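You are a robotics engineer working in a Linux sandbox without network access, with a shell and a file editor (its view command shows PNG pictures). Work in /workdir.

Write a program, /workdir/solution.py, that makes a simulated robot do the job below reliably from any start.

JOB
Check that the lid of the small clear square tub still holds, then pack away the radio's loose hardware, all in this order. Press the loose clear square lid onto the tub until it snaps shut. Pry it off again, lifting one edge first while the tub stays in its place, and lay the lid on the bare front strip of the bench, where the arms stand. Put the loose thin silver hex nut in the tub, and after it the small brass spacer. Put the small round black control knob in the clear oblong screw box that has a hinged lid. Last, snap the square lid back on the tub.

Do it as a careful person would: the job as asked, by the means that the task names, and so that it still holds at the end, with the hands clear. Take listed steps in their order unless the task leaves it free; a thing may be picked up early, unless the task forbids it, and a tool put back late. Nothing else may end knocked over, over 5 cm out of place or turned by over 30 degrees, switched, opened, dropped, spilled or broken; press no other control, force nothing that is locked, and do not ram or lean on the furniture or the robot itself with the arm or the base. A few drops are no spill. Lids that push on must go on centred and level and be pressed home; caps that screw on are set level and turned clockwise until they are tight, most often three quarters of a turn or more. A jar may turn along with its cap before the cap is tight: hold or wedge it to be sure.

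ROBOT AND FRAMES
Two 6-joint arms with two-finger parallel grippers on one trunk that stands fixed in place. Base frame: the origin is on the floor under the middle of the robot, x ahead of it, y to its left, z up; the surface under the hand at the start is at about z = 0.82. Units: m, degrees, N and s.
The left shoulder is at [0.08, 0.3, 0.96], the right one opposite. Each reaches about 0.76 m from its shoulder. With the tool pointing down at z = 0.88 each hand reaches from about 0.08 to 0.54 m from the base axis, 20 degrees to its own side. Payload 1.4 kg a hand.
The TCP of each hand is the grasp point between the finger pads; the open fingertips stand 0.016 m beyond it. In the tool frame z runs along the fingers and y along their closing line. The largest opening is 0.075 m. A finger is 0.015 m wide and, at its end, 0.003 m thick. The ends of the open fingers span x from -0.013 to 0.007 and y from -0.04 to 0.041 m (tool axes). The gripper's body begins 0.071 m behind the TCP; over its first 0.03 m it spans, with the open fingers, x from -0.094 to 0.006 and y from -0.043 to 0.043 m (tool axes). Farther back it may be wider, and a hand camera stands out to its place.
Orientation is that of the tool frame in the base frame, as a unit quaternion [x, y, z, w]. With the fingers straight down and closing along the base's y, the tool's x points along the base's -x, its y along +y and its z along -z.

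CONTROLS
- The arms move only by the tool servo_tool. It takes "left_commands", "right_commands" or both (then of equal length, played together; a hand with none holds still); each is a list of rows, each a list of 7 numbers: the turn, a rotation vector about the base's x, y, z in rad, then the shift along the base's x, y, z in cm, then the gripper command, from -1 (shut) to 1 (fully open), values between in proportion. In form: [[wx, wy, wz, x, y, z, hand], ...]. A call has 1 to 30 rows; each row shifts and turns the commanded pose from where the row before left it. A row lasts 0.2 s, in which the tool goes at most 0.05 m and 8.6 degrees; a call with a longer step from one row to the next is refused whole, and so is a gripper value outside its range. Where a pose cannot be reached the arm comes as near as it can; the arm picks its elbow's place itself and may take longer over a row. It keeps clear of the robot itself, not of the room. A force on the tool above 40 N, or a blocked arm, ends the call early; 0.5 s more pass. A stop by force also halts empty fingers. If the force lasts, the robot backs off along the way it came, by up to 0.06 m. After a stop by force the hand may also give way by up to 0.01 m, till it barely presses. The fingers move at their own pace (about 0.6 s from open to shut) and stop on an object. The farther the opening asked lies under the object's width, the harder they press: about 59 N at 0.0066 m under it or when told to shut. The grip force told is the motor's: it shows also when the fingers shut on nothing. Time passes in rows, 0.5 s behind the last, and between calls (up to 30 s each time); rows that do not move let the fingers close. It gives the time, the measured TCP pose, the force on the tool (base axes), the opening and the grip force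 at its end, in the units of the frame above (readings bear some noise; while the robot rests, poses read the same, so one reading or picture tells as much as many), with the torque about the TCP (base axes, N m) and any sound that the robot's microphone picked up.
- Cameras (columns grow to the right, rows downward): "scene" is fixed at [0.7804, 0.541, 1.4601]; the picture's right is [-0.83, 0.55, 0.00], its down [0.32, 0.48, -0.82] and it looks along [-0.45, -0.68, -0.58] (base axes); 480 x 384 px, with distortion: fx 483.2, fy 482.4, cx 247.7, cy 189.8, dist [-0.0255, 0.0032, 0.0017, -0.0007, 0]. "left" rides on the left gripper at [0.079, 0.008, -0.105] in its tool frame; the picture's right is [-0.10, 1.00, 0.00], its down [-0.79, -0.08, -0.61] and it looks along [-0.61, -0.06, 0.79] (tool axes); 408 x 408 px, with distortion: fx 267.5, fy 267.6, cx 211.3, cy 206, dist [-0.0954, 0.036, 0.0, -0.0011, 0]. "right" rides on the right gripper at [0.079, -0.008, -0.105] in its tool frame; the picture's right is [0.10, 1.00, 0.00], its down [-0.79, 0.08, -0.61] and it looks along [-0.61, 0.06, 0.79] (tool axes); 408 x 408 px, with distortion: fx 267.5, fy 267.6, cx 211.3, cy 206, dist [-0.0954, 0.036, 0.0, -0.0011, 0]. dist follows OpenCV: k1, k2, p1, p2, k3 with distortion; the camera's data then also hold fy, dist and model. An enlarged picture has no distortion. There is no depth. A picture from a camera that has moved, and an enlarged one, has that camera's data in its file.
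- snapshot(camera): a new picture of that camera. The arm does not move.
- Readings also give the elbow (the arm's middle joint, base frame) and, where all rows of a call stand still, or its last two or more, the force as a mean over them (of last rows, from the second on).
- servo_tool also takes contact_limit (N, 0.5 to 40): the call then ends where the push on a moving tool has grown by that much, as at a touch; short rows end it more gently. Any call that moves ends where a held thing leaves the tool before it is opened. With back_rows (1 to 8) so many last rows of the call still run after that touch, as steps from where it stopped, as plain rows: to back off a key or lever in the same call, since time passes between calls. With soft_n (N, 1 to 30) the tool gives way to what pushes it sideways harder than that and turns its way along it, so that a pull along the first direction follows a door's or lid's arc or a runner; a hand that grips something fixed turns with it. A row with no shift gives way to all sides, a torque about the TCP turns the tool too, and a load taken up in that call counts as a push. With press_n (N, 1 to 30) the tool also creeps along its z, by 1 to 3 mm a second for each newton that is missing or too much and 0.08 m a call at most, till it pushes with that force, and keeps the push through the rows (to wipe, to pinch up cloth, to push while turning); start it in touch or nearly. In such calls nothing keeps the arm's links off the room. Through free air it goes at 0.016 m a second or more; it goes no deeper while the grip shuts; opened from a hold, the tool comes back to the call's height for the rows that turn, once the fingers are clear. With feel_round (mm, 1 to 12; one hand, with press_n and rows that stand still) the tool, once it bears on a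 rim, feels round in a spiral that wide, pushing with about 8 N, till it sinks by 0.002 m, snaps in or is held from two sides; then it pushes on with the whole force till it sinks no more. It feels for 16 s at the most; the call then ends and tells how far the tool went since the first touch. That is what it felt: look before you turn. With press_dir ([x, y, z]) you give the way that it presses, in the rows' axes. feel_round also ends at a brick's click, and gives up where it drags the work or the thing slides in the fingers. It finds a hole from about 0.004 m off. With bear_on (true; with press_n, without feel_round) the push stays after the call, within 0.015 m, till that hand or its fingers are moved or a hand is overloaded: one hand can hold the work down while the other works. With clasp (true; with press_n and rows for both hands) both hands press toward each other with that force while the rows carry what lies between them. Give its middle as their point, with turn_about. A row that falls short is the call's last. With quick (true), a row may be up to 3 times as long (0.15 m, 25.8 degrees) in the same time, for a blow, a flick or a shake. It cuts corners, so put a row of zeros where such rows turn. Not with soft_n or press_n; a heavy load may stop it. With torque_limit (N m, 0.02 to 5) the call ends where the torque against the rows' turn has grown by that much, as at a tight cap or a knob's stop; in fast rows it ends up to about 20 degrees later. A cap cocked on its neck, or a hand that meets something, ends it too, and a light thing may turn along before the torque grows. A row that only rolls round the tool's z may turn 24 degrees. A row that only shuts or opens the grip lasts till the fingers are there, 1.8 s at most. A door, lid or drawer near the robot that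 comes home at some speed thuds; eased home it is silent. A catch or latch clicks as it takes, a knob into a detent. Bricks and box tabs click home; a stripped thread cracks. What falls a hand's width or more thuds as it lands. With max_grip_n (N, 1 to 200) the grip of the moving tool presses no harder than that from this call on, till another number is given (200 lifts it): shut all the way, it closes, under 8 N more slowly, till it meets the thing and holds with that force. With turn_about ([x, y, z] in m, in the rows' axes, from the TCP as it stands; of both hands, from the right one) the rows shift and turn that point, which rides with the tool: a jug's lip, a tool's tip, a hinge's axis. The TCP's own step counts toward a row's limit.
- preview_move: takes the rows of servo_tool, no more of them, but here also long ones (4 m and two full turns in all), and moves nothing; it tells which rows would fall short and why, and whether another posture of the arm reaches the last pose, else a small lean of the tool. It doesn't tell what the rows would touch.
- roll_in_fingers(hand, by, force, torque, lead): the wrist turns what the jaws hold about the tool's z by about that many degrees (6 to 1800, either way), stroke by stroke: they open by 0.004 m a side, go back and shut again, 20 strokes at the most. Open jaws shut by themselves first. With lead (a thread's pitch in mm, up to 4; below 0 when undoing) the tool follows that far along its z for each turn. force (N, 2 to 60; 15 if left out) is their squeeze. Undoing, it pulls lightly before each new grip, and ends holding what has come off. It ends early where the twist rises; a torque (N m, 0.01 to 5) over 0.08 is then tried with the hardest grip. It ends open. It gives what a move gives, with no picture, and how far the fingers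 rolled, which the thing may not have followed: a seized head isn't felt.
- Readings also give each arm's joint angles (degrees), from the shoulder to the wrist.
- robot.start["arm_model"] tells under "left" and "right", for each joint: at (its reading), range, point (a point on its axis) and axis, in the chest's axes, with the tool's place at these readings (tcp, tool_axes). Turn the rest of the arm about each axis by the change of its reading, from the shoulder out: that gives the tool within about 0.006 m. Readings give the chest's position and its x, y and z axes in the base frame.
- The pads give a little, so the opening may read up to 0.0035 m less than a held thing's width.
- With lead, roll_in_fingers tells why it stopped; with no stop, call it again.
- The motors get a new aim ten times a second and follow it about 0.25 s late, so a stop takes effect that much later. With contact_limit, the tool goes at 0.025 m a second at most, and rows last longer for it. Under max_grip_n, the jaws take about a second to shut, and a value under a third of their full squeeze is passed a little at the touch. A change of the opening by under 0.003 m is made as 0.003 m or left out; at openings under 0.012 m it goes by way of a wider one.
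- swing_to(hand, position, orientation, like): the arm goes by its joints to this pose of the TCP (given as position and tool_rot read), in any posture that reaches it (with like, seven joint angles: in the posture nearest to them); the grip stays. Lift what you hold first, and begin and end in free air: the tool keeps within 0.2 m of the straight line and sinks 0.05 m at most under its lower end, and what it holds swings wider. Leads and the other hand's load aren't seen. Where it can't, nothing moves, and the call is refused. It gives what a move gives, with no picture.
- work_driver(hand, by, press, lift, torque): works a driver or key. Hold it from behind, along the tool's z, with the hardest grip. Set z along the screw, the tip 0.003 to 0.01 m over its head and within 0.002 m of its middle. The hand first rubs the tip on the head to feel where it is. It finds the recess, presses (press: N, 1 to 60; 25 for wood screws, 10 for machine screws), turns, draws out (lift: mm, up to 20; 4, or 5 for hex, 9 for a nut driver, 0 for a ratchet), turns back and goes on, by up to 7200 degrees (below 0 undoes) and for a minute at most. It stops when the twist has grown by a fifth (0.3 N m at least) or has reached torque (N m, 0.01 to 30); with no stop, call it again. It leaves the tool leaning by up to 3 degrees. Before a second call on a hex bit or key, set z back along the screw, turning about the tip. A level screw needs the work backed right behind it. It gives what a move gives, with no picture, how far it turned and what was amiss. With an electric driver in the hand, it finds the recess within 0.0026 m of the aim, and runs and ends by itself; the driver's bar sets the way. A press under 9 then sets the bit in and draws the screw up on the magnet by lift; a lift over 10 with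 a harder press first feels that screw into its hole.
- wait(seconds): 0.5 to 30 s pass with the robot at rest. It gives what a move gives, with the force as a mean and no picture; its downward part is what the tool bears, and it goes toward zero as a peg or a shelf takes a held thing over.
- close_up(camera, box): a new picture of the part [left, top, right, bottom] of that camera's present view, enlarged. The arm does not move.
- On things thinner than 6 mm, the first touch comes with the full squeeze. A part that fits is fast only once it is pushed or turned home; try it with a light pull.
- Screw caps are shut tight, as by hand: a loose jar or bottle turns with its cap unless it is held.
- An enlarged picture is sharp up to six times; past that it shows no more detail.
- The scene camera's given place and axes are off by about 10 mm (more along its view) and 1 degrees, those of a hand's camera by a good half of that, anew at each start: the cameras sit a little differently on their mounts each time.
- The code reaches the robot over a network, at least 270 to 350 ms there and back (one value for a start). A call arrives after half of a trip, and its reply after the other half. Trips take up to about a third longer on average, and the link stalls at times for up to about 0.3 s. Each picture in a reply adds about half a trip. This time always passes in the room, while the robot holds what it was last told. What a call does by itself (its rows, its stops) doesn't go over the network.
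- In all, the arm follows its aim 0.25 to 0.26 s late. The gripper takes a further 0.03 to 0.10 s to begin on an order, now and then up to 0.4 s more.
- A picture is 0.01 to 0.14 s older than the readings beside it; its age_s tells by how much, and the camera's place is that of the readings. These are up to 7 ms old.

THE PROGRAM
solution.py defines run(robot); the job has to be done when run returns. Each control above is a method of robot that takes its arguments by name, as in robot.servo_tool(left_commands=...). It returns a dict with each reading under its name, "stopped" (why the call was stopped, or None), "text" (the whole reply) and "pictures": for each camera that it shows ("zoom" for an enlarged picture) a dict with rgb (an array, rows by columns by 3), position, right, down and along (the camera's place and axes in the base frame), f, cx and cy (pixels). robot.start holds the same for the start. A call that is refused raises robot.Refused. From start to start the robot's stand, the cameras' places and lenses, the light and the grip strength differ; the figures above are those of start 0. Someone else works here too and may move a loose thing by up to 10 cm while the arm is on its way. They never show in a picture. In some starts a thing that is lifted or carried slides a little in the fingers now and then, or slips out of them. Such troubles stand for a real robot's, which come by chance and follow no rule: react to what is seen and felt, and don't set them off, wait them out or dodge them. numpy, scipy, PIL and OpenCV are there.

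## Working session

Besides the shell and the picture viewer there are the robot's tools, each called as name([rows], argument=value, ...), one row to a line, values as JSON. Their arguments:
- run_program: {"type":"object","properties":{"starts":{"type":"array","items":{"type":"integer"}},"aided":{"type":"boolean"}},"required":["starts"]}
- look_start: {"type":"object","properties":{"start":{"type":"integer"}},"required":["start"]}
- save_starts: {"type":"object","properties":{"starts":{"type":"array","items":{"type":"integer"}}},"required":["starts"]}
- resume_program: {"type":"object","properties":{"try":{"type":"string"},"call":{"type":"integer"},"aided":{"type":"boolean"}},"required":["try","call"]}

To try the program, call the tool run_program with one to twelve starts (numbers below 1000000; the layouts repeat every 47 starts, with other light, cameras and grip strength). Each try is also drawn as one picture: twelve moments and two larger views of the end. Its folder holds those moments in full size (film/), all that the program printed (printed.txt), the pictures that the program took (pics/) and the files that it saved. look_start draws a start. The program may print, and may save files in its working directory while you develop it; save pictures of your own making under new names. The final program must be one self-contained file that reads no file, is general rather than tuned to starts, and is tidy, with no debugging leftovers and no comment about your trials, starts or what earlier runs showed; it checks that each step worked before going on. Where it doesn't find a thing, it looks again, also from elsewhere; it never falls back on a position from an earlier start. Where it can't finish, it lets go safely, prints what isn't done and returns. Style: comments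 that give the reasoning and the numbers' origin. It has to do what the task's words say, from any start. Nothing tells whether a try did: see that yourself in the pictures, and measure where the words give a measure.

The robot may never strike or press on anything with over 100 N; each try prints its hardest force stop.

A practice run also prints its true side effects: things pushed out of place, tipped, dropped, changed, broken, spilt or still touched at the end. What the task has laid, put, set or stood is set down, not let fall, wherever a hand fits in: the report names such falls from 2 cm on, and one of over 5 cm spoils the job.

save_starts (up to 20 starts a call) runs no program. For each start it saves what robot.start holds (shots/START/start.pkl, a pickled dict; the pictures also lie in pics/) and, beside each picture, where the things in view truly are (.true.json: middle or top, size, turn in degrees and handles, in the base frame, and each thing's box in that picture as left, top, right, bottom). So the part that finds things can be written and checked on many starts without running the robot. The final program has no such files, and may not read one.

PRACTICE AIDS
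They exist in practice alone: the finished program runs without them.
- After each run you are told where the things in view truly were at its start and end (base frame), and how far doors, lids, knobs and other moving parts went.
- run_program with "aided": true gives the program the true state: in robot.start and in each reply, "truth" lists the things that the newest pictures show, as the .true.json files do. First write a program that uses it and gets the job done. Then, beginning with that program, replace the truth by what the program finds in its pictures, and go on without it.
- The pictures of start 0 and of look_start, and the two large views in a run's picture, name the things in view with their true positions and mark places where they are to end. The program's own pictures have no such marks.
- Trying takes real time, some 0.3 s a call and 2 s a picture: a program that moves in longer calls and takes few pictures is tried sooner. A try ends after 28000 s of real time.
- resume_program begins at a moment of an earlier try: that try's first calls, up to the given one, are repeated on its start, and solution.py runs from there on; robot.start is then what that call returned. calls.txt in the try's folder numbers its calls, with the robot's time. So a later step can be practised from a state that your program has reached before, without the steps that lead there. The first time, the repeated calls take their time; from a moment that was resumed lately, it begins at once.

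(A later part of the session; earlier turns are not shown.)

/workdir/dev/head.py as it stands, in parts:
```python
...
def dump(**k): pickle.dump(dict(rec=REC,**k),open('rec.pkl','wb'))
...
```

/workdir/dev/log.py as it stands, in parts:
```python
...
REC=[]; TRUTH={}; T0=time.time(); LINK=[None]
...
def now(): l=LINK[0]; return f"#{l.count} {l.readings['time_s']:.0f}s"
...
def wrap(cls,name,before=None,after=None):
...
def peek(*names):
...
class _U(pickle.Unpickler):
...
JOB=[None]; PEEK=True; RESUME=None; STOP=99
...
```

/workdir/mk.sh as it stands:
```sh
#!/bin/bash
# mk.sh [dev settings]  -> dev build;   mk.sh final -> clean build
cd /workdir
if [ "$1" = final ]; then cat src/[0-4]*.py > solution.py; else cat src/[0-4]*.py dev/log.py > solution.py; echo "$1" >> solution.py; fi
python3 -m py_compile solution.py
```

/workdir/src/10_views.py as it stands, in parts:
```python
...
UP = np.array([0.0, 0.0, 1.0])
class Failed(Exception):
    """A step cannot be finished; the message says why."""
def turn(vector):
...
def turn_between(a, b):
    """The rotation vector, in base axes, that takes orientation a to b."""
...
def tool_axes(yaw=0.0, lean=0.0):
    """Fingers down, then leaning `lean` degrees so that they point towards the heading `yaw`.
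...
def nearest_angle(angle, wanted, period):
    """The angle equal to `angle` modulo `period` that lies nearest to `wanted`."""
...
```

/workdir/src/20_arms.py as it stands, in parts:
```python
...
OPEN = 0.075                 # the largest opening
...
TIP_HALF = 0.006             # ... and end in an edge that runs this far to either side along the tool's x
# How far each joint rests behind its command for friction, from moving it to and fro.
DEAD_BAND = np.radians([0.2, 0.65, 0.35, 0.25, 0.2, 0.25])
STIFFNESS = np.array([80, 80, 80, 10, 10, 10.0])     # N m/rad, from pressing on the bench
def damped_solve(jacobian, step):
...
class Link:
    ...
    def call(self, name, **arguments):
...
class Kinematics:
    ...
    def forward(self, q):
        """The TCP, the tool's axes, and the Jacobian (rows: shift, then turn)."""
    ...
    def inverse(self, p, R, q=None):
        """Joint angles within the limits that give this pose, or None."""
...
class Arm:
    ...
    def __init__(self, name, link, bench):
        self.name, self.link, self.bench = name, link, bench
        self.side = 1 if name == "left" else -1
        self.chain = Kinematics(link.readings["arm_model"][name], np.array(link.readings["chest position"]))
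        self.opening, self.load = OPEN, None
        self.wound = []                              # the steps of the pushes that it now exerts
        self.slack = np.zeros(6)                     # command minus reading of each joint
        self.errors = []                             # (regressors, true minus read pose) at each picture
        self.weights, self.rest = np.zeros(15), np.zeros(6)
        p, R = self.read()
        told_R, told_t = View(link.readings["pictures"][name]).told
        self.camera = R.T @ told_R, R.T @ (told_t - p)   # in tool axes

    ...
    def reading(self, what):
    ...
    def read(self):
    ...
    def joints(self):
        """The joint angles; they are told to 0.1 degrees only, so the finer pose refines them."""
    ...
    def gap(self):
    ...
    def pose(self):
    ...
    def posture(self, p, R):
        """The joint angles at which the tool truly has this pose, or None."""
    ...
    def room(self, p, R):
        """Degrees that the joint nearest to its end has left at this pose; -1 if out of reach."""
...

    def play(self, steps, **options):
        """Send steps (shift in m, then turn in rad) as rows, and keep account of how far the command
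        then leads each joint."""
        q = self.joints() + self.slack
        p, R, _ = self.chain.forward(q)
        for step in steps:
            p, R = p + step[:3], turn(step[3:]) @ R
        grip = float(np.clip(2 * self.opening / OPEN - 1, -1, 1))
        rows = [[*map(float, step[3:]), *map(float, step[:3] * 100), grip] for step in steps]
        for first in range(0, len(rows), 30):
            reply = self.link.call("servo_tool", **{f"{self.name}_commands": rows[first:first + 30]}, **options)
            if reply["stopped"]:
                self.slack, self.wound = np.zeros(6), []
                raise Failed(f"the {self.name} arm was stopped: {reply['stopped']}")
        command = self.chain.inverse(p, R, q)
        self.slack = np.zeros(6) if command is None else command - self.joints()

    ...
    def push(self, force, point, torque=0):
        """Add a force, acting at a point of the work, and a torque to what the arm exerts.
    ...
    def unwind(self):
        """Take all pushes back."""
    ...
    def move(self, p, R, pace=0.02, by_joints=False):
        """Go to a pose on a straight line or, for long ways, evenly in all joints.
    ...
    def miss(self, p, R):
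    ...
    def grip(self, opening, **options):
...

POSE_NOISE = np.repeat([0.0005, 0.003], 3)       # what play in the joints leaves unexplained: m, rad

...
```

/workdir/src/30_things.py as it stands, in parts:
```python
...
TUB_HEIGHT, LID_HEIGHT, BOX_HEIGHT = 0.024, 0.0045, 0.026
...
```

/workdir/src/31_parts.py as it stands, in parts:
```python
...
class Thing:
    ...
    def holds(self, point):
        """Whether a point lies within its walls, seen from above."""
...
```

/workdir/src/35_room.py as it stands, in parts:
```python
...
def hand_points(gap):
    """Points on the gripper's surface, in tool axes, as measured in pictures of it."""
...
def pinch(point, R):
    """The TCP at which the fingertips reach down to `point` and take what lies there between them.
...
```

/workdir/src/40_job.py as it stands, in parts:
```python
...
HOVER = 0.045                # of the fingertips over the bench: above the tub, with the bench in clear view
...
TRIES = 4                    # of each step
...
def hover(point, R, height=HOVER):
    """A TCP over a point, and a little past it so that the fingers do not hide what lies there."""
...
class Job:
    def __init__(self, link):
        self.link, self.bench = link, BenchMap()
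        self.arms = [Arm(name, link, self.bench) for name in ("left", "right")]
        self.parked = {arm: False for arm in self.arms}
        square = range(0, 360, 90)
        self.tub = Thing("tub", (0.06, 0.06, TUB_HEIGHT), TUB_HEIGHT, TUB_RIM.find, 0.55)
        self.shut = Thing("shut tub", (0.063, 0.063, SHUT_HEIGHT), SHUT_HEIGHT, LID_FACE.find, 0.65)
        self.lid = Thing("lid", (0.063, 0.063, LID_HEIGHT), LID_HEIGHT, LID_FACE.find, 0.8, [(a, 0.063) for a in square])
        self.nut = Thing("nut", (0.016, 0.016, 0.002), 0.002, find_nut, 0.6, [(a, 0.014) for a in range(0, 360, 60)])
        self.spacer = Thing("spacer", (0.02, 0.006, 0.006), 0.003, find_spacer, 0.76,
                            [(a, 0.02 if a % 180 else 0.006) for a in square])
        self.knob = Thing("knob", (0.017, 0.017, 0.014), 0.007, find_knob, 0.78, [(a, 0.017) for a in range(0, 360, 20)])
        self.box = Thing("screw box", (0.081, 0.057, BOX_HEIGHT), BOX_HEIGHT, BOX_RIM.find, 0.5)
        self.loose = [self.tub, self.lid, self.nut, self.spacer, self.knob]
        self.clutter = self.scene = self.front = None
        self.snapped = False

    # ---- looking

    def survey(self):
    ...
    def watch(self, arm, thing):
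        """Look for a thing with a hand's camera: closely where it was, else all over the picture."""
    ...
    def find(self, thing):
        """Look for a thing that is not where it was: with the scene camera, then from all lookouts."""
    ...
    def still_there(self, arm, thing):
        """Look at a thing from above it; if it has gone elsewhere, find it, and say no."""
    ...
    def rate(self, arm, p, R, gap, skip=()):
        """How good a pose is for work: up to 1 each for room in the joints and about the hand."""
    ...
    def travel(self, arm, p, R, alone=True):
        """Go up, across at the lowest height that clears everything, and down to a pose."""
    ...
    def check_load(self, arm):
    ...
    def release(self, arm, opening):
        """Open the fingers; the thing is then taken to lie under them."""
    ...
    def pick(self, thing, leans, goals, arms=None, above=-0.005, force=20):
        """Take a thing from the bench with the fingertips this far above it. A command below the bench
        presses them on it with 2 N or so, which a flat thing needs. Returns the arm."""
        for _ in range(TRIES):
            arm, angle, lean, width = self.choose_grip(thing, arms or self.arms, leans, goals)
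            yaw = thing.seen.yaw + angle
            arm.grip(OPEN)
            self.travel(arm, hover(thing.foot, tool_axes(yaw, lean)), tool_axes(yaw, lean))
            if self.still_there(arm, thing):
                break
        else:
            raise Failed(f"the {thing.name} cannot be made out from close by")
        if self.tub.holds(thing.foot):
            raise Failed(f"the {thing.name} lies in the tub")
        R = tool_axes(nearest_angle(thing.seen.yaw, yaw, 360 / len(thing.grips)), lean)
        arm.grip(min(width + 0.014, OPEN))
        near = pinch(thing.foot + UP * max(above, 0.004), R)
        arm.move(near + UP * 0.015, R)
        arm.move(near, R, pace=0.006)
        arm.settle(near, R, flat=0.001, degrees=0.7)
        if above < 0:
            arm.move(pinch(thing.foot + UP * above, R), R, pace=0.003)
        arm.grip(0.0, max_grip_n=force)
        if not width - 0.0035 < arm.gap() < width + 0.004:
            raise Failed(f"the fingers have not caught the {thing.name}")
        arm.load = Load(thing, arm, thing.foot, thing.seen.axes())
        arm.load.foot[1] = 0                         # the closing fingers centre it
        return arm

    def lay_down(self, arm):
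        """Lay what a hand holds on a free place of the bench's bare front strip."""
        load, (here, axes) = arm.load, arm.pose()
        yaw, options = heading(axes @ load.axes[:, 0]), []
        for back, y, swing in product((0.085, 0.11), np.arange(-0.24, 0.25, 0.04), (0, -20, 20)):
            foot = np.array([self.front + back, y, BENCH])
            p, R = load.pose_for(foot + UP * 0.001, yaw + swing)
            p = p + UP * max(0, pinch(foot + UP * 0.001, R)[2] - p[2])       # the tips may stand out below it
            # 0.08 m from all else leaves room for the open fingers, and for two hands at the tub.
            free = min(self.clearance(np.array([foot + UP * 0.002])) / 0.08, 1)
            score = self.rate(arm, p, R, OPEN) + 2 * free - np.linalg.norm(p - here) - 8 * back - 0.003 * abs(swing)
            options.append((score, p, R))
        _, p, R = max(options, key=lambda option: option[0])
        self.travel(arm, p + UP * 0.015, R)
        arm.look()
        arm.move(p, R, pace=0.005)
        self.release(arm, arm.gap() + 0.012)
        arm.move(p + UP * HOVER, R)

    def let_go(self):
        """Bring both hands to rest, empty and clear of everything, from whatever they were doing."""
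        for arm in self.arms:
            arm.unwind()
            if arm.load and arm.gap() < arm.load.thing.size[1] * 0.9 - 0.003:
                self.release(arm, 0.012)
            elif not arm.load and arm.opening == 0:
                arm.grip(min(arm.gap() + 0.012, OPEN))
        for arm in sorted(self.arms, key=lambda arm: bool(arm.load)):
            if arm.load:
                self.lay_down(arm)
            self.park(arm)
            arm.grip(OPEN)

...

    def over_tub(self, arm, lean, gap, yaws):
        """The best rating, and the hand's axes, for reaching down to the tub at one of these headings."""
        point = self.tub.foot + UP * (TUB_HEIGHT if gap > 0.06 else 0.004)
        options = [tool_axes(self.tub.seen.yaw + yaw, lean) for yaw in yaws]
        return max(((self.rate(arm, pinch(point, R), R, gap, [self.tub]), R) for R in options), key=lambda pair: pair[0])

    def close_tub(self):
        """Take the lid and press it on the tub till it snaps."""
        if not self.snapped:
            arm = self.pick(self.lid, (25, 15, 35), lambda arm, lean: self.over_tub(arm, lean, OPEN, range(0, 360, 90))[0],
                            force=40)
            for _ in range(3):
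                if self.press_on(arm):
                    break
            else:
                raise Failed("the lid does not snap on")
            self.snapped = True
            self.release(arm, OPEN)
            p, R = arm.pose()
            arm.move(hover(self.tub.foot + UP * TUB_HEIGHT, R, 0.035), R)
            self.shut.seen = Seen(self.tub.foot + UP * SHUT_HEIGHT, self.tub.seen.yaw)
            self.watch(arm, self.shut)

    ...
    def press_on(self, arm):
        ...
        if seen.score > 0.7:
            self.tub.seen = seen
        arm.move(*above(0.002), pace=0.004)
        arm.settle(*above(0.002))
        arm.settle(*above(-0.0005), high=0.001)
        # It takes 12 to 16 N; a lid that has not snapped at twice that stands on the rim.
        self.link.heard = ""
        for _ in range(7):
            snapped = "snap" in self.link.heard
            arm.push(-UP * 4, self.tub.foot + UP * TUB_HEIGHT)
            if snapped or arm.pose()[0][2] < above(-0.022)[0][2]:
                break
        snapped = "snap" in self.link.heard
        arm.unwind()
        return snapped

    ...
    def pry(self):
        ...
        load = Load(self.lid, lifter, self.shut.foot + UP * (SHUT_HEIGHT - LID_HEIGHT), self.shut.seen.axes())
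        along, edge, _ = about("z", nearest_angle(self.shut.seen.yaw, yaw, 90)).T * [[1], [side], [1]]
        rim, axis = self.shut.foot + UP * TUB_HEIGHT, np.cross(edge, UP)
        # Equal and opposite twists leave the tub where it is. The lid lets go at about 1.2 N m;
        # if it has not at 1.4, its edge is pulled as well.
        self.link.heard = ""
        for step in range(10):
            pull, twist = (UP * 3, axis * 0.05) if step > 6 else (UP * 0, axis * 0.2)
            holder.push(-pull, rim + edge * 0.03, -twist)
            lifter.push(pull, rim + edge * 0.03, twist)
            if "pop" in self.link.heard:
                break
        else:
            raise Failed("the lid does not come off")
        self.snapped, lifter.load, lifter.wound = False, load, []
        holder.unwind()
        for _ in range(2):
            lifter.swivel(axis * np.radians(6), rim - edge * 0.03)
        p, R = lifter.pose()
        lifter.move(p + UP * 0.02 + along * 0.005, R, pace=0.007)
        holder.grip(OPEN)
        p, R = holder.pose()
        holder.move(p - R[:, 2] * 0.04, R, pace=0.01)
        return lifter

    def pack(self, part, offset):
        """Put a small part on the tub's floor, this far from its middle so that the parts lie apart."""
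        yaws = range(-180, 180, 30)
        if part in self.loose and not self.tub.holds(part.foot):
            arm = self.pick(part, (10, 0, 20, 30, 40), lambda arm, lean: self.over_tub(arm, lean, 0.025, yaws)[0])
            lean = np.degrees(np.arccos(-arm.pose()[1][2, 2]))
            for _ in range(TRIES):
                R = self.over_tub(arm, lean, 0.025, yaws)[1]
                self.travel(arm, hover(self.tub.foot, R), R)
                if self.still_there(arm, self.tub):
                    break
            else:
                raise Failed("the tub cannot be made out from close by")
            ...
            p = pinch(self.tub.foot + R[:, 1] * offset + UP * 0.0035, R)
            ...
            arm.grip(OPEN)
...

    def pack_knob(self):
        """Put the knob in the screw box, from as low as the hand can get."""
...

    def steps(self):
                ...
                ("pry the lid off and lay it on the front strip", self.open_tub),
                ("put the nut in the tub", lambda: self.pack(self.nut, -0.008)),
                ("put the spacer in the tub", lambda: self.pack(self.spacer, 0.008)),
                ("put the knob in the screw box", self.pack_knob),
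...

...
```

View /workdir/m0.png

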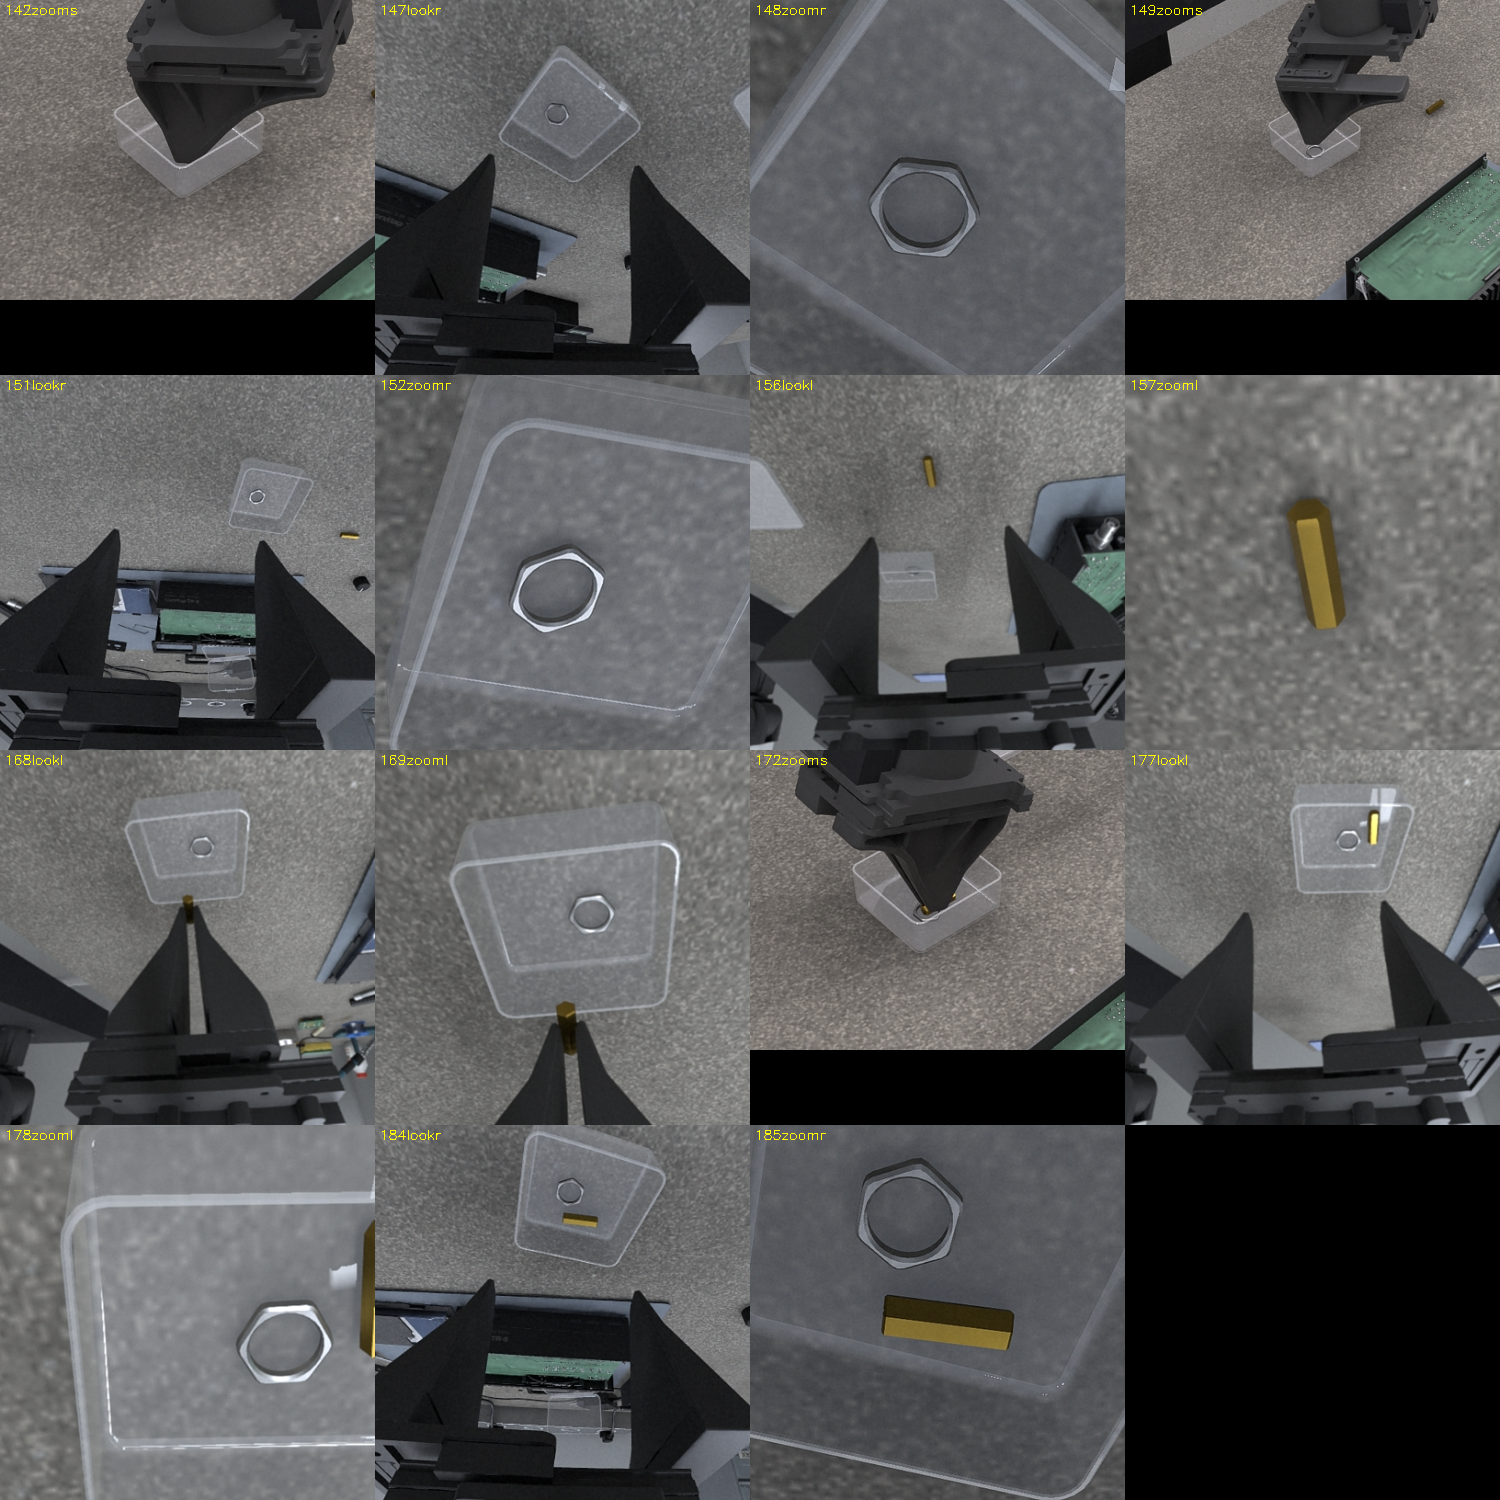

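```bash
cd /workdir; cat > dev/p5.py <<'EOF'
def run(robot):
    u=_U(open('/workdir/runs/024_start24/s4.ck','rb')); u.robot=robot; job,_=u.load(); LINK[0]=job.link; JOB[0]=job; job.link.count=171
    TRUTH['x']=1
    arm=job.arms[0]; arm.slack=np.zeros(6); arm.opening=0; p,R=arm.pose()
    def st(tag): print(tag,pose(arm),'gap %.1f'%(arm.gap()*1e3),arm.reading('wrist_force'),peek('tub','spacer'))
    st('start')
    arm.grip(arm.gap()+.008); st('opened')
    arm.move(p + UP * 0.035, R, pace=0.01); st('raised')
    arm.grip(OPEN); st('wide')
    pickle.dump(dict(rec=REC),open('rec.pkl','wb'))
EOF
./mk.sh "$(cat dev/p5.py)"
```

```text
(no output)
```

resume_program(try="024_start24", call=171, aided=true)

```text
start 24: the program ran to its end; ended at 298 s after 7 calls; force stops 0; side effects: none; picture: runs/025_start24/film.png
truly, at the start (base frame, m): clear nut tub middle [0.42, -0.04, 0.832], turned -90.0 degrees; thin hex nut middle [0.445, -0.22, 0.821], turned -90.0 degrees; brass spacer middle [0.465, 0.08, 0.823], turned -90.0 degrees; spare control knob middle [0.54, 0.14, 0.827], turned -90.0 degrees; clear screw box middle [0.723, -0.014, 0.834], turned -72.0 degrees; tester's sliding jaw middle [0.584, 0.286, 0.842], slid to -0.0 (shut 0.0, open 0.006); black AA cell middle [0.555, 0.41, 0.829], turned 2.0 degrees; cell tester middle [0.599, 0.32, 0.833], turned -90.0 degrees; purple AA cell middle [0.555, 0.43, 0.829], turned 0.0 degrees; orange AA cell middle [0.555, 0.45, 0.829], turned -2.0 degrees; blue cell tray middle [0.555, 0.46, 0.827], turned -90.0 degrees; clear tub lid middle [0.35, 0.08, 0.822], turned -90.0 degrees; red AA cell middle [0.555, 0.47, 0.829], turned 2.0 degrees; battery pack middle [0.605, -0.207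, 0.829], turned -89.0 degrees; back cover middle [0.61, -0.216, 0.824], turned -89.0 degrees; blue AA cell middle [0.555, 0.49, 0.829], turned 0.0 degrees
truly, at the end (base frame, m): clear nut tub middle [0.442, -0.031, 0.832], turned -100.0 degrees; thin hex nut middle [0.448, -0.038, 0.822], turned -97.0 degrees; brass spacer middle [0.467, -0.029, 0.824], turned -95.0 degrees; spare control knob middle [0.54, 0.14, 0.827], turned -90.0 degrees; clear screw box middle [0.723, -0.014, 0.834], turned -72.0 degrees; clear tub lid middle [0.332, 0.077, 0.822], turned -97.0 degrees; open radio middle [0.61, -0.044, 0.845], turned -90.0 degrees; white battery wire middle [0.582, -0.134, 0.842]; black battery wire middle [0.584, -0.134, 0.843]; silicone work mat middle [0.668, -0.108, 0.822], turned -87.0 degrees; battery pack middle [0.605, -0.207, 0.829], turned -89.0 degrees; back cover middle [0.61, -0.216, 0.824], turned -89.0 degrees; silver hex key middle [0.703, -0.157, 0.822], turned 71.0 degrees; knurled coax adapter middle [0.725, 0.092, 0.843], turned -1.0 degrees; dark hex key middle [0.704, -0.18, 0.822], turned -122.0 degrees; hexagon coax adapter middle [0.727, 0.108, 0.843], turned -179.0 degrees
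truly, parts that move: tester's sliding jaw slides from 0 (shut) to 6 (open) mm: -0 at the start, -0 to -0 on the way, -0 at the end; clear screw box lid turns from 0 (shut) to 175 (open) degrees: 95 at the start, 95 to 95 on the way, 95 at the end
start l [433.3 -29.  839.9] h-94 l20 tip2.8 gap 4.6 [ 1.5 -1.5  3.5] [true [424. -31. 832.] y-94.0 t0 z[0.82, 0.844]] [true [432. -31. 826.] y-96.0 t27 z[0.822, 0.83]]
   #173 293s grip 13 gap 12.5 l [433.  -29.9 840.6] h-94 l20 tip3.5 F [-0.1 -0.9  0.3]
opened l [433.  -29.9 840.6] h-94 l20 tip3.5 gap 12.5 [-0.1 -0.9  0.3] [true [424. -31. 832.] y-94.0 t0 z[0.82, 0.844]] [true [435. -31. 826.] y-94.0 t13 z[0.821, 0.831]]
raised l [431.2 -25.1 856.9] h-94 l20 tip19.8 gap 12.5 [-0.7 -0.1 -3.2] [true [424. -31. 832.] y-94.0 t0 z[0.82, 0.844]] [true [434. -30. 826.] y-95.0 t12 z[0.821, 0.831]]
wide l [431.8 -25.6 860.5] h-94 l20 tip23.4 gap 75.1 [ 2.4 -1.5 -0.8] [true [442. -31. 832.] y-100.0 t0 z[0.82, 0.844]] [true [467. -29. 824.] y-95.0 t180 z[0.821, 0.827]]
```

```bash
cd /workdir; cat >> dev/log.py <<'EOF'
MOVES=False
def b_move(a,p,R,**k): a._m=(a.pose()[0],np.degrees(a.slack))
def a_move(r,a,p,R,**k):
    m=-a.miss(p,R)[:3]*1e3
    if MOVES or np.abs(m).max()>7: print('  ',now(),'move',a.name[0],(p-a._m[0])*1e3,'miss',m,'slack',np.array2string(a._m[1],precision=2),'->',np.array2string(np.degrees(a.slack),precision=2),'F',a.reading('wrist_force'))
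wrap(Arm,'move',before=b_move,after=a_move)
EOF
./mk.sh "RESUME='/workdir/runs/024_start24/s4.ck'; MOVES=True; STOP=5; TRIES=1"
```

```text
(no output)
```

resume_program(try="024_start24", call=152, aided=true)

```text
start 24: the program ran to its end; ended at 313 s after 35 calls; force stops 0; side effects: none; picture: runs/026_start24/film.png
truly, at the start (base frame, m): clear nut tub middle [0.42, -0.04, 0.832], turned -90.0 degrees; thin hex nut middle [0.445, -0.22, 0.821], turned -90.0 degrees; brass spacer middle [0.465, 0.08, 0.823], turned -90.0 degrees; spare control knob middle [0.54, 0.14, 0.827], turned -90.0 degrees; clear screw box middle [0.723, -0.014, 0.834], turned -72.0 degrees; tester's sliding jaw middle [0.584, 0.286, 0.842], slid to -0.0 (shut 0.0, open 0.006); black AA cell middle [0.555, 0.41, 0.829], turned 2.0 degrees; cell tester middle [0.599, 0.32, 0.833], turned -90.0 degrees; purple AA cell middle [0.555, 0.43, 0.829], turned 0.0 degrees; orange AA cell middle [0.555, 0.45, 0.829], turned -2.0 degrees; blue cell tray middle [0.555, 0.46, 0.827], turned -90.0 degrees; clear tub lid middle [0.35, 0.08, 0.822], turned -90.0 degrees; red AA cell middle [0.555, 0.47, 0.829], turned 2.0 degrees; battery pack middle [0.605, -0.207, 0.829], turned -89.0 degrees; back cover middle [0.61, -0.216, 0.824], turned -89.0 degrees; blue AA cell middle [0.555, 0.49, 0.829], turned 0.0 degrees
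truly, at the end (base frame, m): clear nut tub middle [0.424, -0.031, 0.832], turned -94.0 degrees; thin hex nut middle [0.43, -0.038, 0.822], turned -92.0 degrees; brass spacer middle [0.434, -0.031, 0.826], turned -95.0 degrees; spare control knob middle [0.54, 0.14, 0.827], turned -90.0 degrees; clear screw box middle [0.723, -0.014, 0.834], turned -72.0 degrees; black AA cell middle [0.555, 0.41, 0.829], turned 2.0 degrees; purple AA cell middle [0.555, 0.43, 0.829], turned 0.0 degrees; orange AA cell middle [0.555, 0.45, 0.829], turned -2.0 degrees; blue cell tray middle [0.555, 0.46, 0.827], turned -90.0 degrees; red AA cell middle [0.555, 0.47, 0.829], turned 2.0 degrees; blue AA cell middle [0.555, 0.49, 0.829], turned 0.0 degrees; tester's sliding jaw middle [0.584, 0.286, 0.842], slid to -0.0 (shut 0.0, open 0.006); clear tub lid middle [0.332, 0.077, 0.822], turned -97.0 degrees; green AA cell middle [0.555, 0.51, 0.829], turned -2.0 degrees; cell tester middle [0.599, 0.32, 0.833], turned -90.0 degrees; battery pack middle [0.605, -0.207, 0.829], turned -89.0 degrees
truly, parts that move: tester's sliding jaw slides from 0 (shut) to 6 (open) mm: -0 at the start, -0 to -0 on the way, -0 at the end; clear screw box lid turns from 0 (shut) to 175 (open) degrees: 95 at the start, 95 to 95 on the way, 95 at the end
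 0.1]
   #159 274s move l [ -4.4  13.1 -22.9] miss [-1.5  0.3 -7.4] slack [-0.2  -0.3  -0.64  0.47 -0.55 -0.08] -> [-0.37 -1.82  0.64 -0.49 -0.07  0.2 ] F [10.5 -4.8  0.7]
   #160 275s move l [ 1.5 -0.3 -7.6] miss [-1.3  0.2 -0.6] slack [-0.37 -1.82  0.64 -0.49 -0.07  0.2 ] -> [-0.55 -1.95  0.87 -0.75 -0.53  0.44] F [-1.9  0.7  0. ]
   #169 285s settle l True [ 0.1 -0.4  0.7] [0.3 0.3 0. ]
   #170 287s move l [-0.1  0.4 -9.7] miss [-0.6  0.7  4.4] slack [-0.44 -0.84  0.77 -0.14 -0.49  0.05] -> [-0.45  0.66  1.05 -0.75 -0.6  -0.14] F [-1.1  0.7  7.1]
   #171 289s grip 0 gap 5.2 l [468.5  83.  836.2] h-89 l20 tip-0.9 F [ 1.4 -1.   6.8]
   #172 291s move l [ 0.  0. 36.] miss [ -2.8  -0.  -10.9] slack [-0.46  0.78  0.7   0.76 -0.81 -0.18] -> [-0.52 -1.51 -1.05  0.75 -0.54  0.08] F [ 8.7 -2.7 -2.3]
   #173 293s move l [ -45.  -123.9   20.9] miss [-1.1 -1.4 -4.8] slack [-0.52 -1.51 -1.05  0.75 -0.54  0.08] -> [-0.19  0.35 -1.05  0.75 -0.21  0.09] F [-8.4  6.9 -2.6]
   #173 293s at l [419.6 -42.4 877.3] h-94 l20 tip40.2 miss [-1.1 -1.4 -4.8] [ 0.4  0.  -0.2]
   #175 293s see tub ok 0.89 [424.4 -30.  844. ] y86.1 rise-0.2 [true [424. -31. 832.] y-94.0 t0 z[0.82, 0.844]]
   #176 296s move l [13.8 15.3 -5.5] miss [-1.5 -0.3 -1.3] slack [-0.19  0.35 -1.05  0.75 -0.21  0.09] -> [-0.53 -0.84  0.46 -0.51 -0.6  -0.34] F [-0.2  0.1 -0.5]
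   #177 298s move l [  1.5   0.3 -28.7] miss [ 0.7 -0.8 -1.1] slack [-0.53 -0.84  0.46 -0.51 -0.6  -0.34] -> [-0.48  0.07  1.05 -0.75 -0.32  0.04] F [ 1.8 -3.   3.4]
   #177 298s settle l True [ 0.7 -0.8 -1.1] [ 0.   0.4 -0.4]
   #178 298s release spacer est [433.  -30.4 826.4] [true [432. -31. 826.] y-96.0 t10 z[0.823, 0.829]]
   #179 300s grip 13 gap 13.0 l [433.2 -29.1 840.3] h-94 l20 tip3.2 F [ 0.4 -0.5  0.1]
   #180 302s move l [-0.7  1.5 35.3] miss [  0.1   1.8 -10.6] slack [-0.54  0.11  1.15 -0.77 -0.33  0.03] -> [-0.42 -1.83 -0.57  0.44  0.13  0.53] F [ 2.2 -3.  -2.3]
   #182 305s move l [-10.4 -15.8  12.1] miss [-3.3  0.5 -4.7] slack [-0.4  -0.93 -1.1   1.01 -0.02  0.42] -> [-0.03  0.43 -1.05  0.75  0.12  0.27] F [-9.9  8.6 -2.6]
   #184 305s see spacer ok 0.91 [434.1 -32.4 823. ] y85.9 rise0.0 [true [434. -31. 826.] y-95.0 t14 z[0.821, 0.831]]
   #185 310s move l [-121.6  401.6   71.8] miss [ 1.8  1.3 -1.1] slack [-0.03  0.43 -1.05  0.75  0.12  0.27] -> [-0.6  -0.83 -0.16  0.75  0.24  0.15] F [ 2.8 -0.1 -1.2]
   #185 310s at l [301.8 361.3 948.9] h-0 l1 tip112.9 miss [ 1.8  1.3 -1.1] [-0.4  0.6 -0.3]
#187 313s ALL DONE real 282
```

```bash
cd /workdir; cut -c1-210 runs/026_start24/printed.txt
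```

```text
#152 260s === STEP 4 put the spacer in the tub real 201
   #152 260s grip plan spacer left (180, 20, 0.006)
   #154 265s move r [ -97.9 -260.1    5.1] miss [-0.7 -5.9  0.5] slack [-0.06 -1.01 -0.36  0.75  0.09  0.7 ] -> [-0.06 -0.93 -0.1   0.75 -0.6  -0.38] F [4.5 0.1 1.5]
   #154 265s at r [ 299.3 -365.9  950.5] h-0 l1 tip114.5 miss [-0.7 -5.9  0.5] [-0.8  0.4 -0.3]
   #155 269s move l [ 162.3 -290.6  -68.2] miss [ 3.7  0.7 -4.5] slack [-0.18 -0.81 -1.    0.75  0.43  0.39] -> [-0.22 -0.42 -0.43  0.14 -0.52 -0.23] F [-9.9  5.8 -1.6]
   #155 269s at l [468.2  69.5 877.6] h-90 l20 tip40.5 miss [ 3.7  0.7 -4.5] [ 0.1  0.4 -0.4]
   #157 269s see spacer ok 0.93 [464.8  80.9 823. ] y91.0 rise0.0 [true [465.  80. 823.] y-90.0 t0 z[0.82, 0.826]]
   #158 273s grip 20 gap 20.3 l [469.1  70.7 879. ] h-90 l20 tip41.9 F [-4.6  2.3  0.1]
   #159 274s move l [ -4.4  13.1 -22.9] miss [-1.5  0.3 -7.4] slack [-0.2  -0.3  -0.64  0.47 -0.55 -0.08] -> [-0.37 -1.82  0.64 -0.49 -0.07  0.2 ] F [10.5 -4.8  0.7]
   #160 275s move l [ 1.5 -0.3 -7.6] miss [-1.3  0.2 -0.6] slack [-0.37 -1.82  0.64 -0.49 -0.07  0.2 ] -> [-0.55 -1.95  0.87 -0.75 -0.53  0.44] F [-1.9  0.7  0. ]
   #169 285s settle l True [ 0.1 -0.4  0.7] [0.3 0.3 0. ]
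   #170 287s move l [-0.1  0.4 -9.7] miss [-0.6  0.7  4.4] slack [-0.44 -0.84  0.77 -0.14 -0.49  0.05] -> [-0.45  0.66  1.05 -0.75 -0.6  -0.14] F [-1.1  0.7  7.1]
   #171 289s grip 0 gap 5.2 l [468.5  83.  836.2] h-89 l20 tip-0.9 F [ 1.4 -1.   6.8]
   #172 291s move l [ 0.  0. 36.] miss [ -2.8  -0.  -10.9] slack [-0.46  0.78  0.7   0.76 -0.81 -0.18] -> [-0.52 -1.51 -1.05  0.75 -0.54  0.08] F [ 8.7 -2.7 -2.3]
   #173 293s move l [ -45.  -123.9   20.9] miss [-1.1 -1.4 -4.8] slack [-0.52 -1.51 -1.05  0.75 -0.54  0.08] -> [-0.19  0.35 -1.05  0.75 -0.21  0.09] F [-8.4  6.9 -2.6]
   #173 293s at l [419.6 -42.4 877.3] h-94 l20 tip40.2 miss [-1.1 -1.4 -4.8] [ 0.4  0.  -0.2]
   #175 293s see tub ok 0.89 [424.4 -30.  844. ] y86.1 rise-0.2 [true [424. -31. 832.] y-94.0 t0 z[0.82, 0.844]]
   #176 296s move l [13.8 15.3 -5.5] miss [-1.5 -0.3 -1.3] slack [-0.19  0.35 -1.05  0.75 -0.21  0.09] -> [-0.53 -0.84  0.46 -0.51 -0.6  -0.34] F [-0.2  0.1 -0.5]
   #177 298s move l [  1.5   0.3 -28.7] miss [ 0.7 -0.8 -1.1] slack [-0.53 -0.84  0.46 -0.51 -0.6  -0.34] -> [-0.48  0.07  1.05 -0.75 -0.32  0.04] F [ 1.8 -3.   3.4]
   #177 298s settle l True [ 0.7 -0.8 -1.1] [ 0.   0.4 -0.4]
   #178 298s release spacer est [433.  -30.4 826.4] [true [432. -31. 826.] y-96.0 t10 z[0.823, 0.829]]
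   #179 300s grip 13 gap 13.0 l [433.2 -29.1 840.3] h-94 l20 tip3.2 F [ 0.4 -0.5  0.1]
   #180 302s move l [-0.7  1.5 35.3] miss [  0.1   1.8 -10.6] slack [-0.54  0.11  1.15 -0.77 -0.33  0.03] -> [-0.42 -1.83 -0.57  0.44  0.13  0.53] F [ 2.2 -3.  -2.3]
   #182 305s move l [-10.4 -15.8  12.1] miss [-3.3  0.5 -4.7] slack [-0.4  -0.93 -1.1   1.01 -0.02  0.42] -> [-0.03  0.43 -1.05  0.75  0.12  0.27] F [-9.9  8.6 -2.6]
   #184 305s see spacer ok 0.91 [434.1 -32.4 823. ] y85.9 rise0.0 [true [434. -31. 826.] y-95.0 t14 z[0.821, 0.831]]
   #185 310s move l [-121.6  401.6   71.8] miss [ 1.8  1.3 -1.1] slack [-0.03  0.43 -1.05  0.75  0.12  0.27] -> [-0.6  -0.83 -0.16  0.75  0.24  0.15] F [ 2.8 -0.1 -1.2]
   #185 310s at l [301.8 361.3 948.9] h-0 l1 tip112.9 miss [ 1.8  1.3 -1.1] [-0.4  0.6 -0.3]
#187 313s ALL DONE real 282
```

```bash
cd /workdir; python3 - <<'EOF'
p='src/20_arms.py'; s=open(p).read()
s=s.replace('''# How far each joint rests behind its command for friction, from moving it to and fro.
DEAD_BAND''','''# How far each joint rests behind its command for friction, at the least; each arm learns its own.
DEAD_BAND''')
s=s.replace('''        self.slack = np.zeros(6)                     # command minus reading of each joint
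''','''        self.slack = np.zeros(6)                     # command minus reading of each joint
        self.leads = np.outer([-1, 1], DEAD_BAND)    # the slack at which it slides back, and on
''')
a=s.index("    def play(self, steps, **options):"); b=s.index("POSE_NOISE = ")
s=s[:a]+'''    def command_after(self, steps):
        """The joint angles that will be commanded after these steps (shift in m, then turn in rad)."""
        q = self.joints() + self.slack
        p, R, _ = self.chain.forward(q)
        for step in steps:
            p, R = p + step[:3], turn(step[3:]) @ R
        return self.chain.inverse(p, R, q)

    def rows(self, steps):
        grip = float(np.clip(2 * self.opening / OPEN - 1, -1, 1))
        return [[*map(float, step[3:]), *map(float, step[:3] * 100), grip] for step in steps]

    def steps_between(self, start, goal, count):
        """Steps of the tool that take all joints evenly from `start` to `goal`."""
        poses = [self.chain.forward(q)[:2] for q in np.linspace(start, goal, count + 1)]
        return np.array([np.r_[b[0] - a[0], turn_between(a[1], b[1])] for a, b in zip(poses, poses[1:])])

    def winding(self, force, point, torque=0):
        """Steps that add a force, acting at a point of the work, and a torque to what the arm exerts.

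        The joints are springs. A command straight into the work would push mostly sideways and bend
        the soft wrist, so each joint is wound up by just the torque that is needed of it."""
        q = self.joints()
        wind = np.r_[force, np.cross(point - self.pose()[0], force) + torque] @ self.chain.forward(q)[2] / STIFFNESS
        wind += np.clip(self.take_up(wind, 0.6), -np.abs(wind), np.abs(wind))
        self.wound += wind
        return self.steps_between(q + self.slack, q + self.slack + wind, 3)

    def unwinding(self):
        """Steps that take all pushes back."""
        command, wound, self.wound = self.joints() + self.slack, self.wound, np.zeros(6)
        return self.steps_between(command, command - wound, 6)

    def move(self, p, R, pace=0.02, by_joints=False, touching=False):
        """Go to a pose on a straight line or, for long ways, evenly in all joints.

        Friction holds each joint back, so the command leads it by as much as it did of late. A move
        through free air that still ends 5 mm off is made once more."""
        for _ in range(1 if touching else 2):
            start, goal = self.joints(), self.posture(p, R)
            if goal is None:
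                raise Failed(f"the {self.name} arm cannot reach {np.round(p, 3)}")
            (here, axes, jacobian), (aim_p, aim_R, last_jacobian) = self.chain.forward(start), self.chain.forward(goal)
            way = np.r_[aim_p - here, turn_between(axes, aim_R)]
            count = int(max(np.linalg.norm(way[:3]) / pace, np.linalg.norm(way[3:]) / (4 * pace), 1) + 0.999)
            if by_joints:
                steps, ahead = self.steps_between(start, goal, count), goal - start
            else:
                steps, ahead = np.tile(way / count, (count, 1)), damped_solve(last_jacobian, way)
            early = min(count, 2)
            steps[:early] += jacobian @ self.take_up(ahead, 1.0) / early
            play({self: steps})
            if not touching:
                self.learn_friction(ahead, self.joints() - start)
            if np.linalg.norm(self.miss(p, R)[:3]) < 0.005:
                break

    def learn_friction(self, ahead, moved):
        for lead, sign in zip(self.leads, (-1, 1)):
            slid = (sign * ahead > np.radians(0.7)) & (sign * moved > np.radians(0.7))
            lead += 0.5 * slid * (self.slack - lead)

    def take_up(self, ahead, share):
        """What each joint's command must gain before that joint starts to move towards `ahead`."""
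        sign = np.sign(ahead) * (np.abs(ahead) > np.radians(0.05))
        middle, band = self.leads.mean(axis=0), np.maximum(np.diff(self.leads, axis=0)[0] / 2, DEAD_BAND / 2)
        return sign * np.maximum(share * band - sign * (self.slack - middle), 0)

    def miss(self, p, R):
        here, axes = self.pose()
        return np.r_[p - here, turn_between(axes, R)]

    def settle(self, p, R, flat=0.0005, high=0.0015, degrees=0.5, tries=12):
        """Creep up on a nearby pose until within the tolerances; tells whether it got there.

        The joints stick and slip by a few tenths of a degree, at random, so this takes small steps
        that leave alone what is good enough already, and stops at the first good reading."""
        tolerance = np.r_[flat, flat, high, np.full(3, np.radians(degrees))]
        for _ in range(tries):
            miss = self.miss(p, R) / tolerance
            if np.abs(miss).max() < 1:
                return True
            jacobian = self.chain.forward(self.joints())[2]
            # Slack that friction does not explain means that the hand bears on something.
            if np.linalg.norm(jacobian[:3] @ (self.slack - np.clip(self.slack, *self.leads))) > 0.012:
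                break
            scaled = jacobian / tolerance[:, None]
            # Joints with much friction are spared, and steps fall 30 % short: a slip overshoots.
            ahead = 0.7 * np.linalg.solve(scaled.T @ scaled + np.diag((DEAD_BAND / 4.4e-5) ** 2), scaled.T @ miss)
            play({self: [jacobian @ (ahead + self.take_up(ahead, 0.6))]})
        return np.abs(self.miss(p, R) / tolerance).max() < 1

    def grip(self, opening, **options):
        self.opening = opening
        play({self: np.zeros((2, 6))}, **options)


def play(moves, **options):
    """Send the steps of one arm, or of both together, and keep account of each joint's slack."""
    commands = {arm: arm.command_after(steps) for arm, steps in moves.items()}
    link, count = next((arm.link, len(steps)) for arm, steps in moves.items())
    for first in range(0, count, 30):
        rows = {f"{arm.name}_commands": arm.rows(steps[first:first + 30]) for arm, steps in moves.items()}
        stopped = link.call("servo_tool", **rows, **options)["stopped"]
        if stopped:                                  # the command is then set to the reading
            for arm in moves:
                arm.slack, arm.wound = np.zeros(6), np.zeros(6)
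            raise Failed(stopped)
    for arm, command in commands.items():
        arm.slack = np.zeros(6) if command is None else command - arm.joints()


'''+s[b:]
s=s.replace("        self.wound = []                              # the steps of the pushes that it now exerts","        self.wound = np.zeros(6)                     # how far the joints are wound up to push")
open(p,'w').write(s)

p='src/40_job.py'; s=open(p).read()
s=s.replace("arm.move(pinch(thing.foot + UP * above, R), R, pace=0.003)","arm.move(pinch(thing.foot + UP * above, R), R, pace=0.003, touching=True)")
s=s.replace('''        arm.settle(near, R, flat=0.001, degrees=0.7)
''','''        arm.settle(near, R, flat=0.001, degrees=0.7)
        if np.linalg.norm(arm.miss(near, R)[:3]) > 0.004:
            raise Failed(f"something keeps the fingers from the {thing.name}")
''')
s=s.replace("        arm.move(p, R, pace=0.005)\n        self.release(arm, arm.gap() + 0.012)","        arm.move(p, R, pace=0.005, touching=True)\n        self.release(arm, arm.gap() + 0.012)")
s=s.replace('''            arm.unwind()
            if arm.load and''','''            if arm.wound.any():
                play({arm: arm.unwinding()})
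            if arm.load and''')
s=s.replace('''            arm.push(-UP * 4, self.tub.foot + UP * TUB_HEIGHT)''','''            play({arm: arm.winding(-UP * 4, self.tub.foot + UP * TUB_HEIGHT)})''')
s=s.replace('''        snapped = "snap" in self.link.heard
        arm.unwind()
''','''        snapped = "snap" in self.link.heard
        play({arm: arm.unwinding()})
''')
a=s.index("            holder.push(-pull"); b=s.index("        p, R = lifter.pose()\n        lifter.move(p + UP * 0.02")
s=s[:a]+'''            play({holder: holder.winding(-pull, rim + edge * 0.03, -twist),
                  lifter: lifter.winding(pull, rim + edge * 0.03, twist)})
            if "pop" in self.link.heard:
                break
        else:
            raise Failed("the lid does not come off")
        self.snapped, lifter.load = False, load
        # While both unwind, the lid swings up by 18 degrees about the edge that is still on the rim.
        spin, lever = axis * np.radians(18), lifter.pose()[0] - rim + edge * 0.03
        swing = np.r_[turn(spin) @ lever - lever + UP * 0.003, spin]
        play({holder: holder.unwinding(), lifter: lifter.unwinding() + swing / 6})
'''+s[b:]
a=s.index("    def over_tub("); b=s.index("    def close_tub(")
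s=s[:a]+'''    def lid_rating(self, arm, lean):
        """How well a hand at this lean could bring the lid to the tub."""
        point = self.tub.foot + UP * TUB_HEIGHT
        return max(self.rate(arm, pinch(point, R), R, OPEN, [self.tub])
                   for R in (tool_axes(self.tub.seen.yaw + yaw, lean) for yaw in range(0, 360, 90)))

    def way_into_tub(self, arm, lean):
        """The best rating, and the hand's axes, for reaching into the tub. Square to its walls, the
        fingers have most room."""
        options = []
        for yaw in range(0, 360, 15):
            R = tool_axes(self.tub.seen.yaw + yaw, lean)
            rating = self.rate(arm, pinch(self.tub.foot + UP * 0.004, R), R, 0.025, [self.tub])
            options.append((rating - abs(nearest_angle(yaw, 0, 90)) / 60, R))
        return max(options, key=lambda option: option[0])

    def place_in_tub(self, R, gap):
        """The TCP for letting go over the tub's floor: fingers clear of the walls, parts apart."""
        axes, options = self.tub.seen.axes(), []
        for offset in product(np.arange(-0.012, 0.013, 0.003), repeat=2):
            # The floor is 1 mm thick and the hand comes to rest within 1.5 mm: 2 mm of fall are left.
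            p = pinch(self.tub.foot + axes[:, :2] @ offset + UP * 0.0035, R)
            points = (hand_points(gap) @ R.T + p - self.tub.foot) @ axes
            free = 0.029 - np.abs(points[points[:, 2] < TUB_HEIGHT + 0.003, :2]).max()
            apart = min(np.linalg.norm(np.subtract(offset, other)) for other in self.taken or [(0, 0)])
            options.append((3 * min(free, 0.006) + apart, p, offset))
        return max(options, key=lambda option: option[0])[1:]

'''+s[b:]
s=s.replace('''            arm = self.pick(self.lid, (25, 15, 35), lambda arm, lean: self.over_tub(arm, lean, OPEN, range(0, 360, 90))[0],
                            force=40)''','''            arm = self.pick(self.lid, (25, 15, 35), self.lid_rating, force=40)''')
a=s.index("    def pack(self, part, offset)"); b=s.index("    def pack_knob(")
s=s[:a]+'''    def pack(self, part):
        """Put a small part on the tub's floor."""
        if not self.tub.holds(part.foot):
            arm = self.pick(part, (10, 0, 20, 30, 40), lambda arm, lean: self.way_into_tub(arm, lean)[0])
            lean, opening = np.degrees(np.arccos(-arm.pose()[1][2, 2])), max(arm.gap() + 0.007, 0.013)
            for _ in range(TRIES):
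                R = self.way_into_tub(arm, lean)[1]
                self.travel(arm, hover(self.tub.foot, R), R)
                if self.still_there(arm, self.tub):
                    break
            else:
                raise Failed("the tub cannot be made out from close by")
            p, offset = self.place_in_tub(R, opening)
            arm.move(p + UP * 0.03, R)
            arm.settle(p + UP * 0.03, R, flat=0.002, high=0.004, degrees=2)
            arm.move(p, R, pace=0.006, touching=True)
            arm.settle(p, R, flat=0.003, high=0.002, degrees=2, tries=3)
            self.check_load(arm)
            self.release(arm, opening)
            arm.move(p + UP * HOVER, R, pace=0.01)
            arm.move(hover(self.tub.foot, R, 0.055), R)
            arm.grip(OPEN)
            self.still_there(arm, self.tub)
            if not self.watch(arm, part):
                self.find(part)
            if not self.tub.holds(part.foot):
                raise Failed(f"the {part.name} has not landed in the tub")
            self.taken.append(offset)
        self.loose.remove(part)

'''+s[b:]
s=s.replace("self.pack(self.nut, -0.008)","self.pack(self.nut)").replace("self.pack(self.spacer, 0.008)","self.pack(self.spacer)")
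s=s.replace("        self.snapped = False\n\n    # ---- looking","        self.snapped = False\n        self.taken = []                              # places on the tub's floor, in its own axes\n\n    # ---- looking")
open(p,'w').write(s)

p='dev/log.py'; s=open(p).read()
import re
s=re.sub(r"wrap\(Arm,'push'.*\n","",s); s=re.sub(r"wrap\(Arm,'unwind'.*\n","",s); s=re.sub(r"wrap\(Arm,'swivel'.*\n","",s)
s=s[:s.index("MOVES=False")]+'''MOVES=False; FR=[]
def b_play(m,**k):
    for a in m: a._w=getattr(a,'_w0',np.zeros(6))
def a_play(r,m,**k):
    if any(a.wound.any() or a._w.any() for a in m):
        print('  ',now(),'push',' | '.join(f"{pose(a)} F{a.reading('wrist_force')} T{a.reading('wrist_torque')*10} g{a.gap()*1e3:.1f}" for a in m), peek('tub','lid') if PEEK and not any(a.wound.any() for a in m) else '')
    for a in m: a._w0=a.wound.copy()
wrap(None,'play',before=b_play,after=a_play)
def b_move(a,p,R,**k): a._m=(a.pose()[0],LINK[0].count)
def a_move(r,a,p,R,**k):
    m=-a.miss(p,R)[:3]*1e3; n=LINK[0].count-a._m[1]
    if MOVES or (n>1 or np.abs(m).max()>5) and not k.get('touching'): print('  ',now(),'move',a.name[0],n,(p-a._m[0])*1e3,'miss',m,'slack',np.array2string(np.degrees(a.slack),precision=2),'F',a.reading('wrist_force'))
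wrap(Arm,'move',before=b_move,after=a_move)
wrap(Arm,'learn_friction',before=lambda a,ahead,moved:FR.append(dict(arm=a.name,q=a.joints(),ahead=ahead,moved=moved,slack=a.slack.copy(),leads=a.leads.copy(),n=LINK[0].count)))
'''
s=s.replace("dict(rec=REC)","dict(rec=REC,fr=FR)")
open(p,'w').write(s)
EOF
./mk.sh ""; grep -n "\.play\|\.push\|\.unwind(\|swivel\|over_tub" src/*.py
```

```text
(no output)
```

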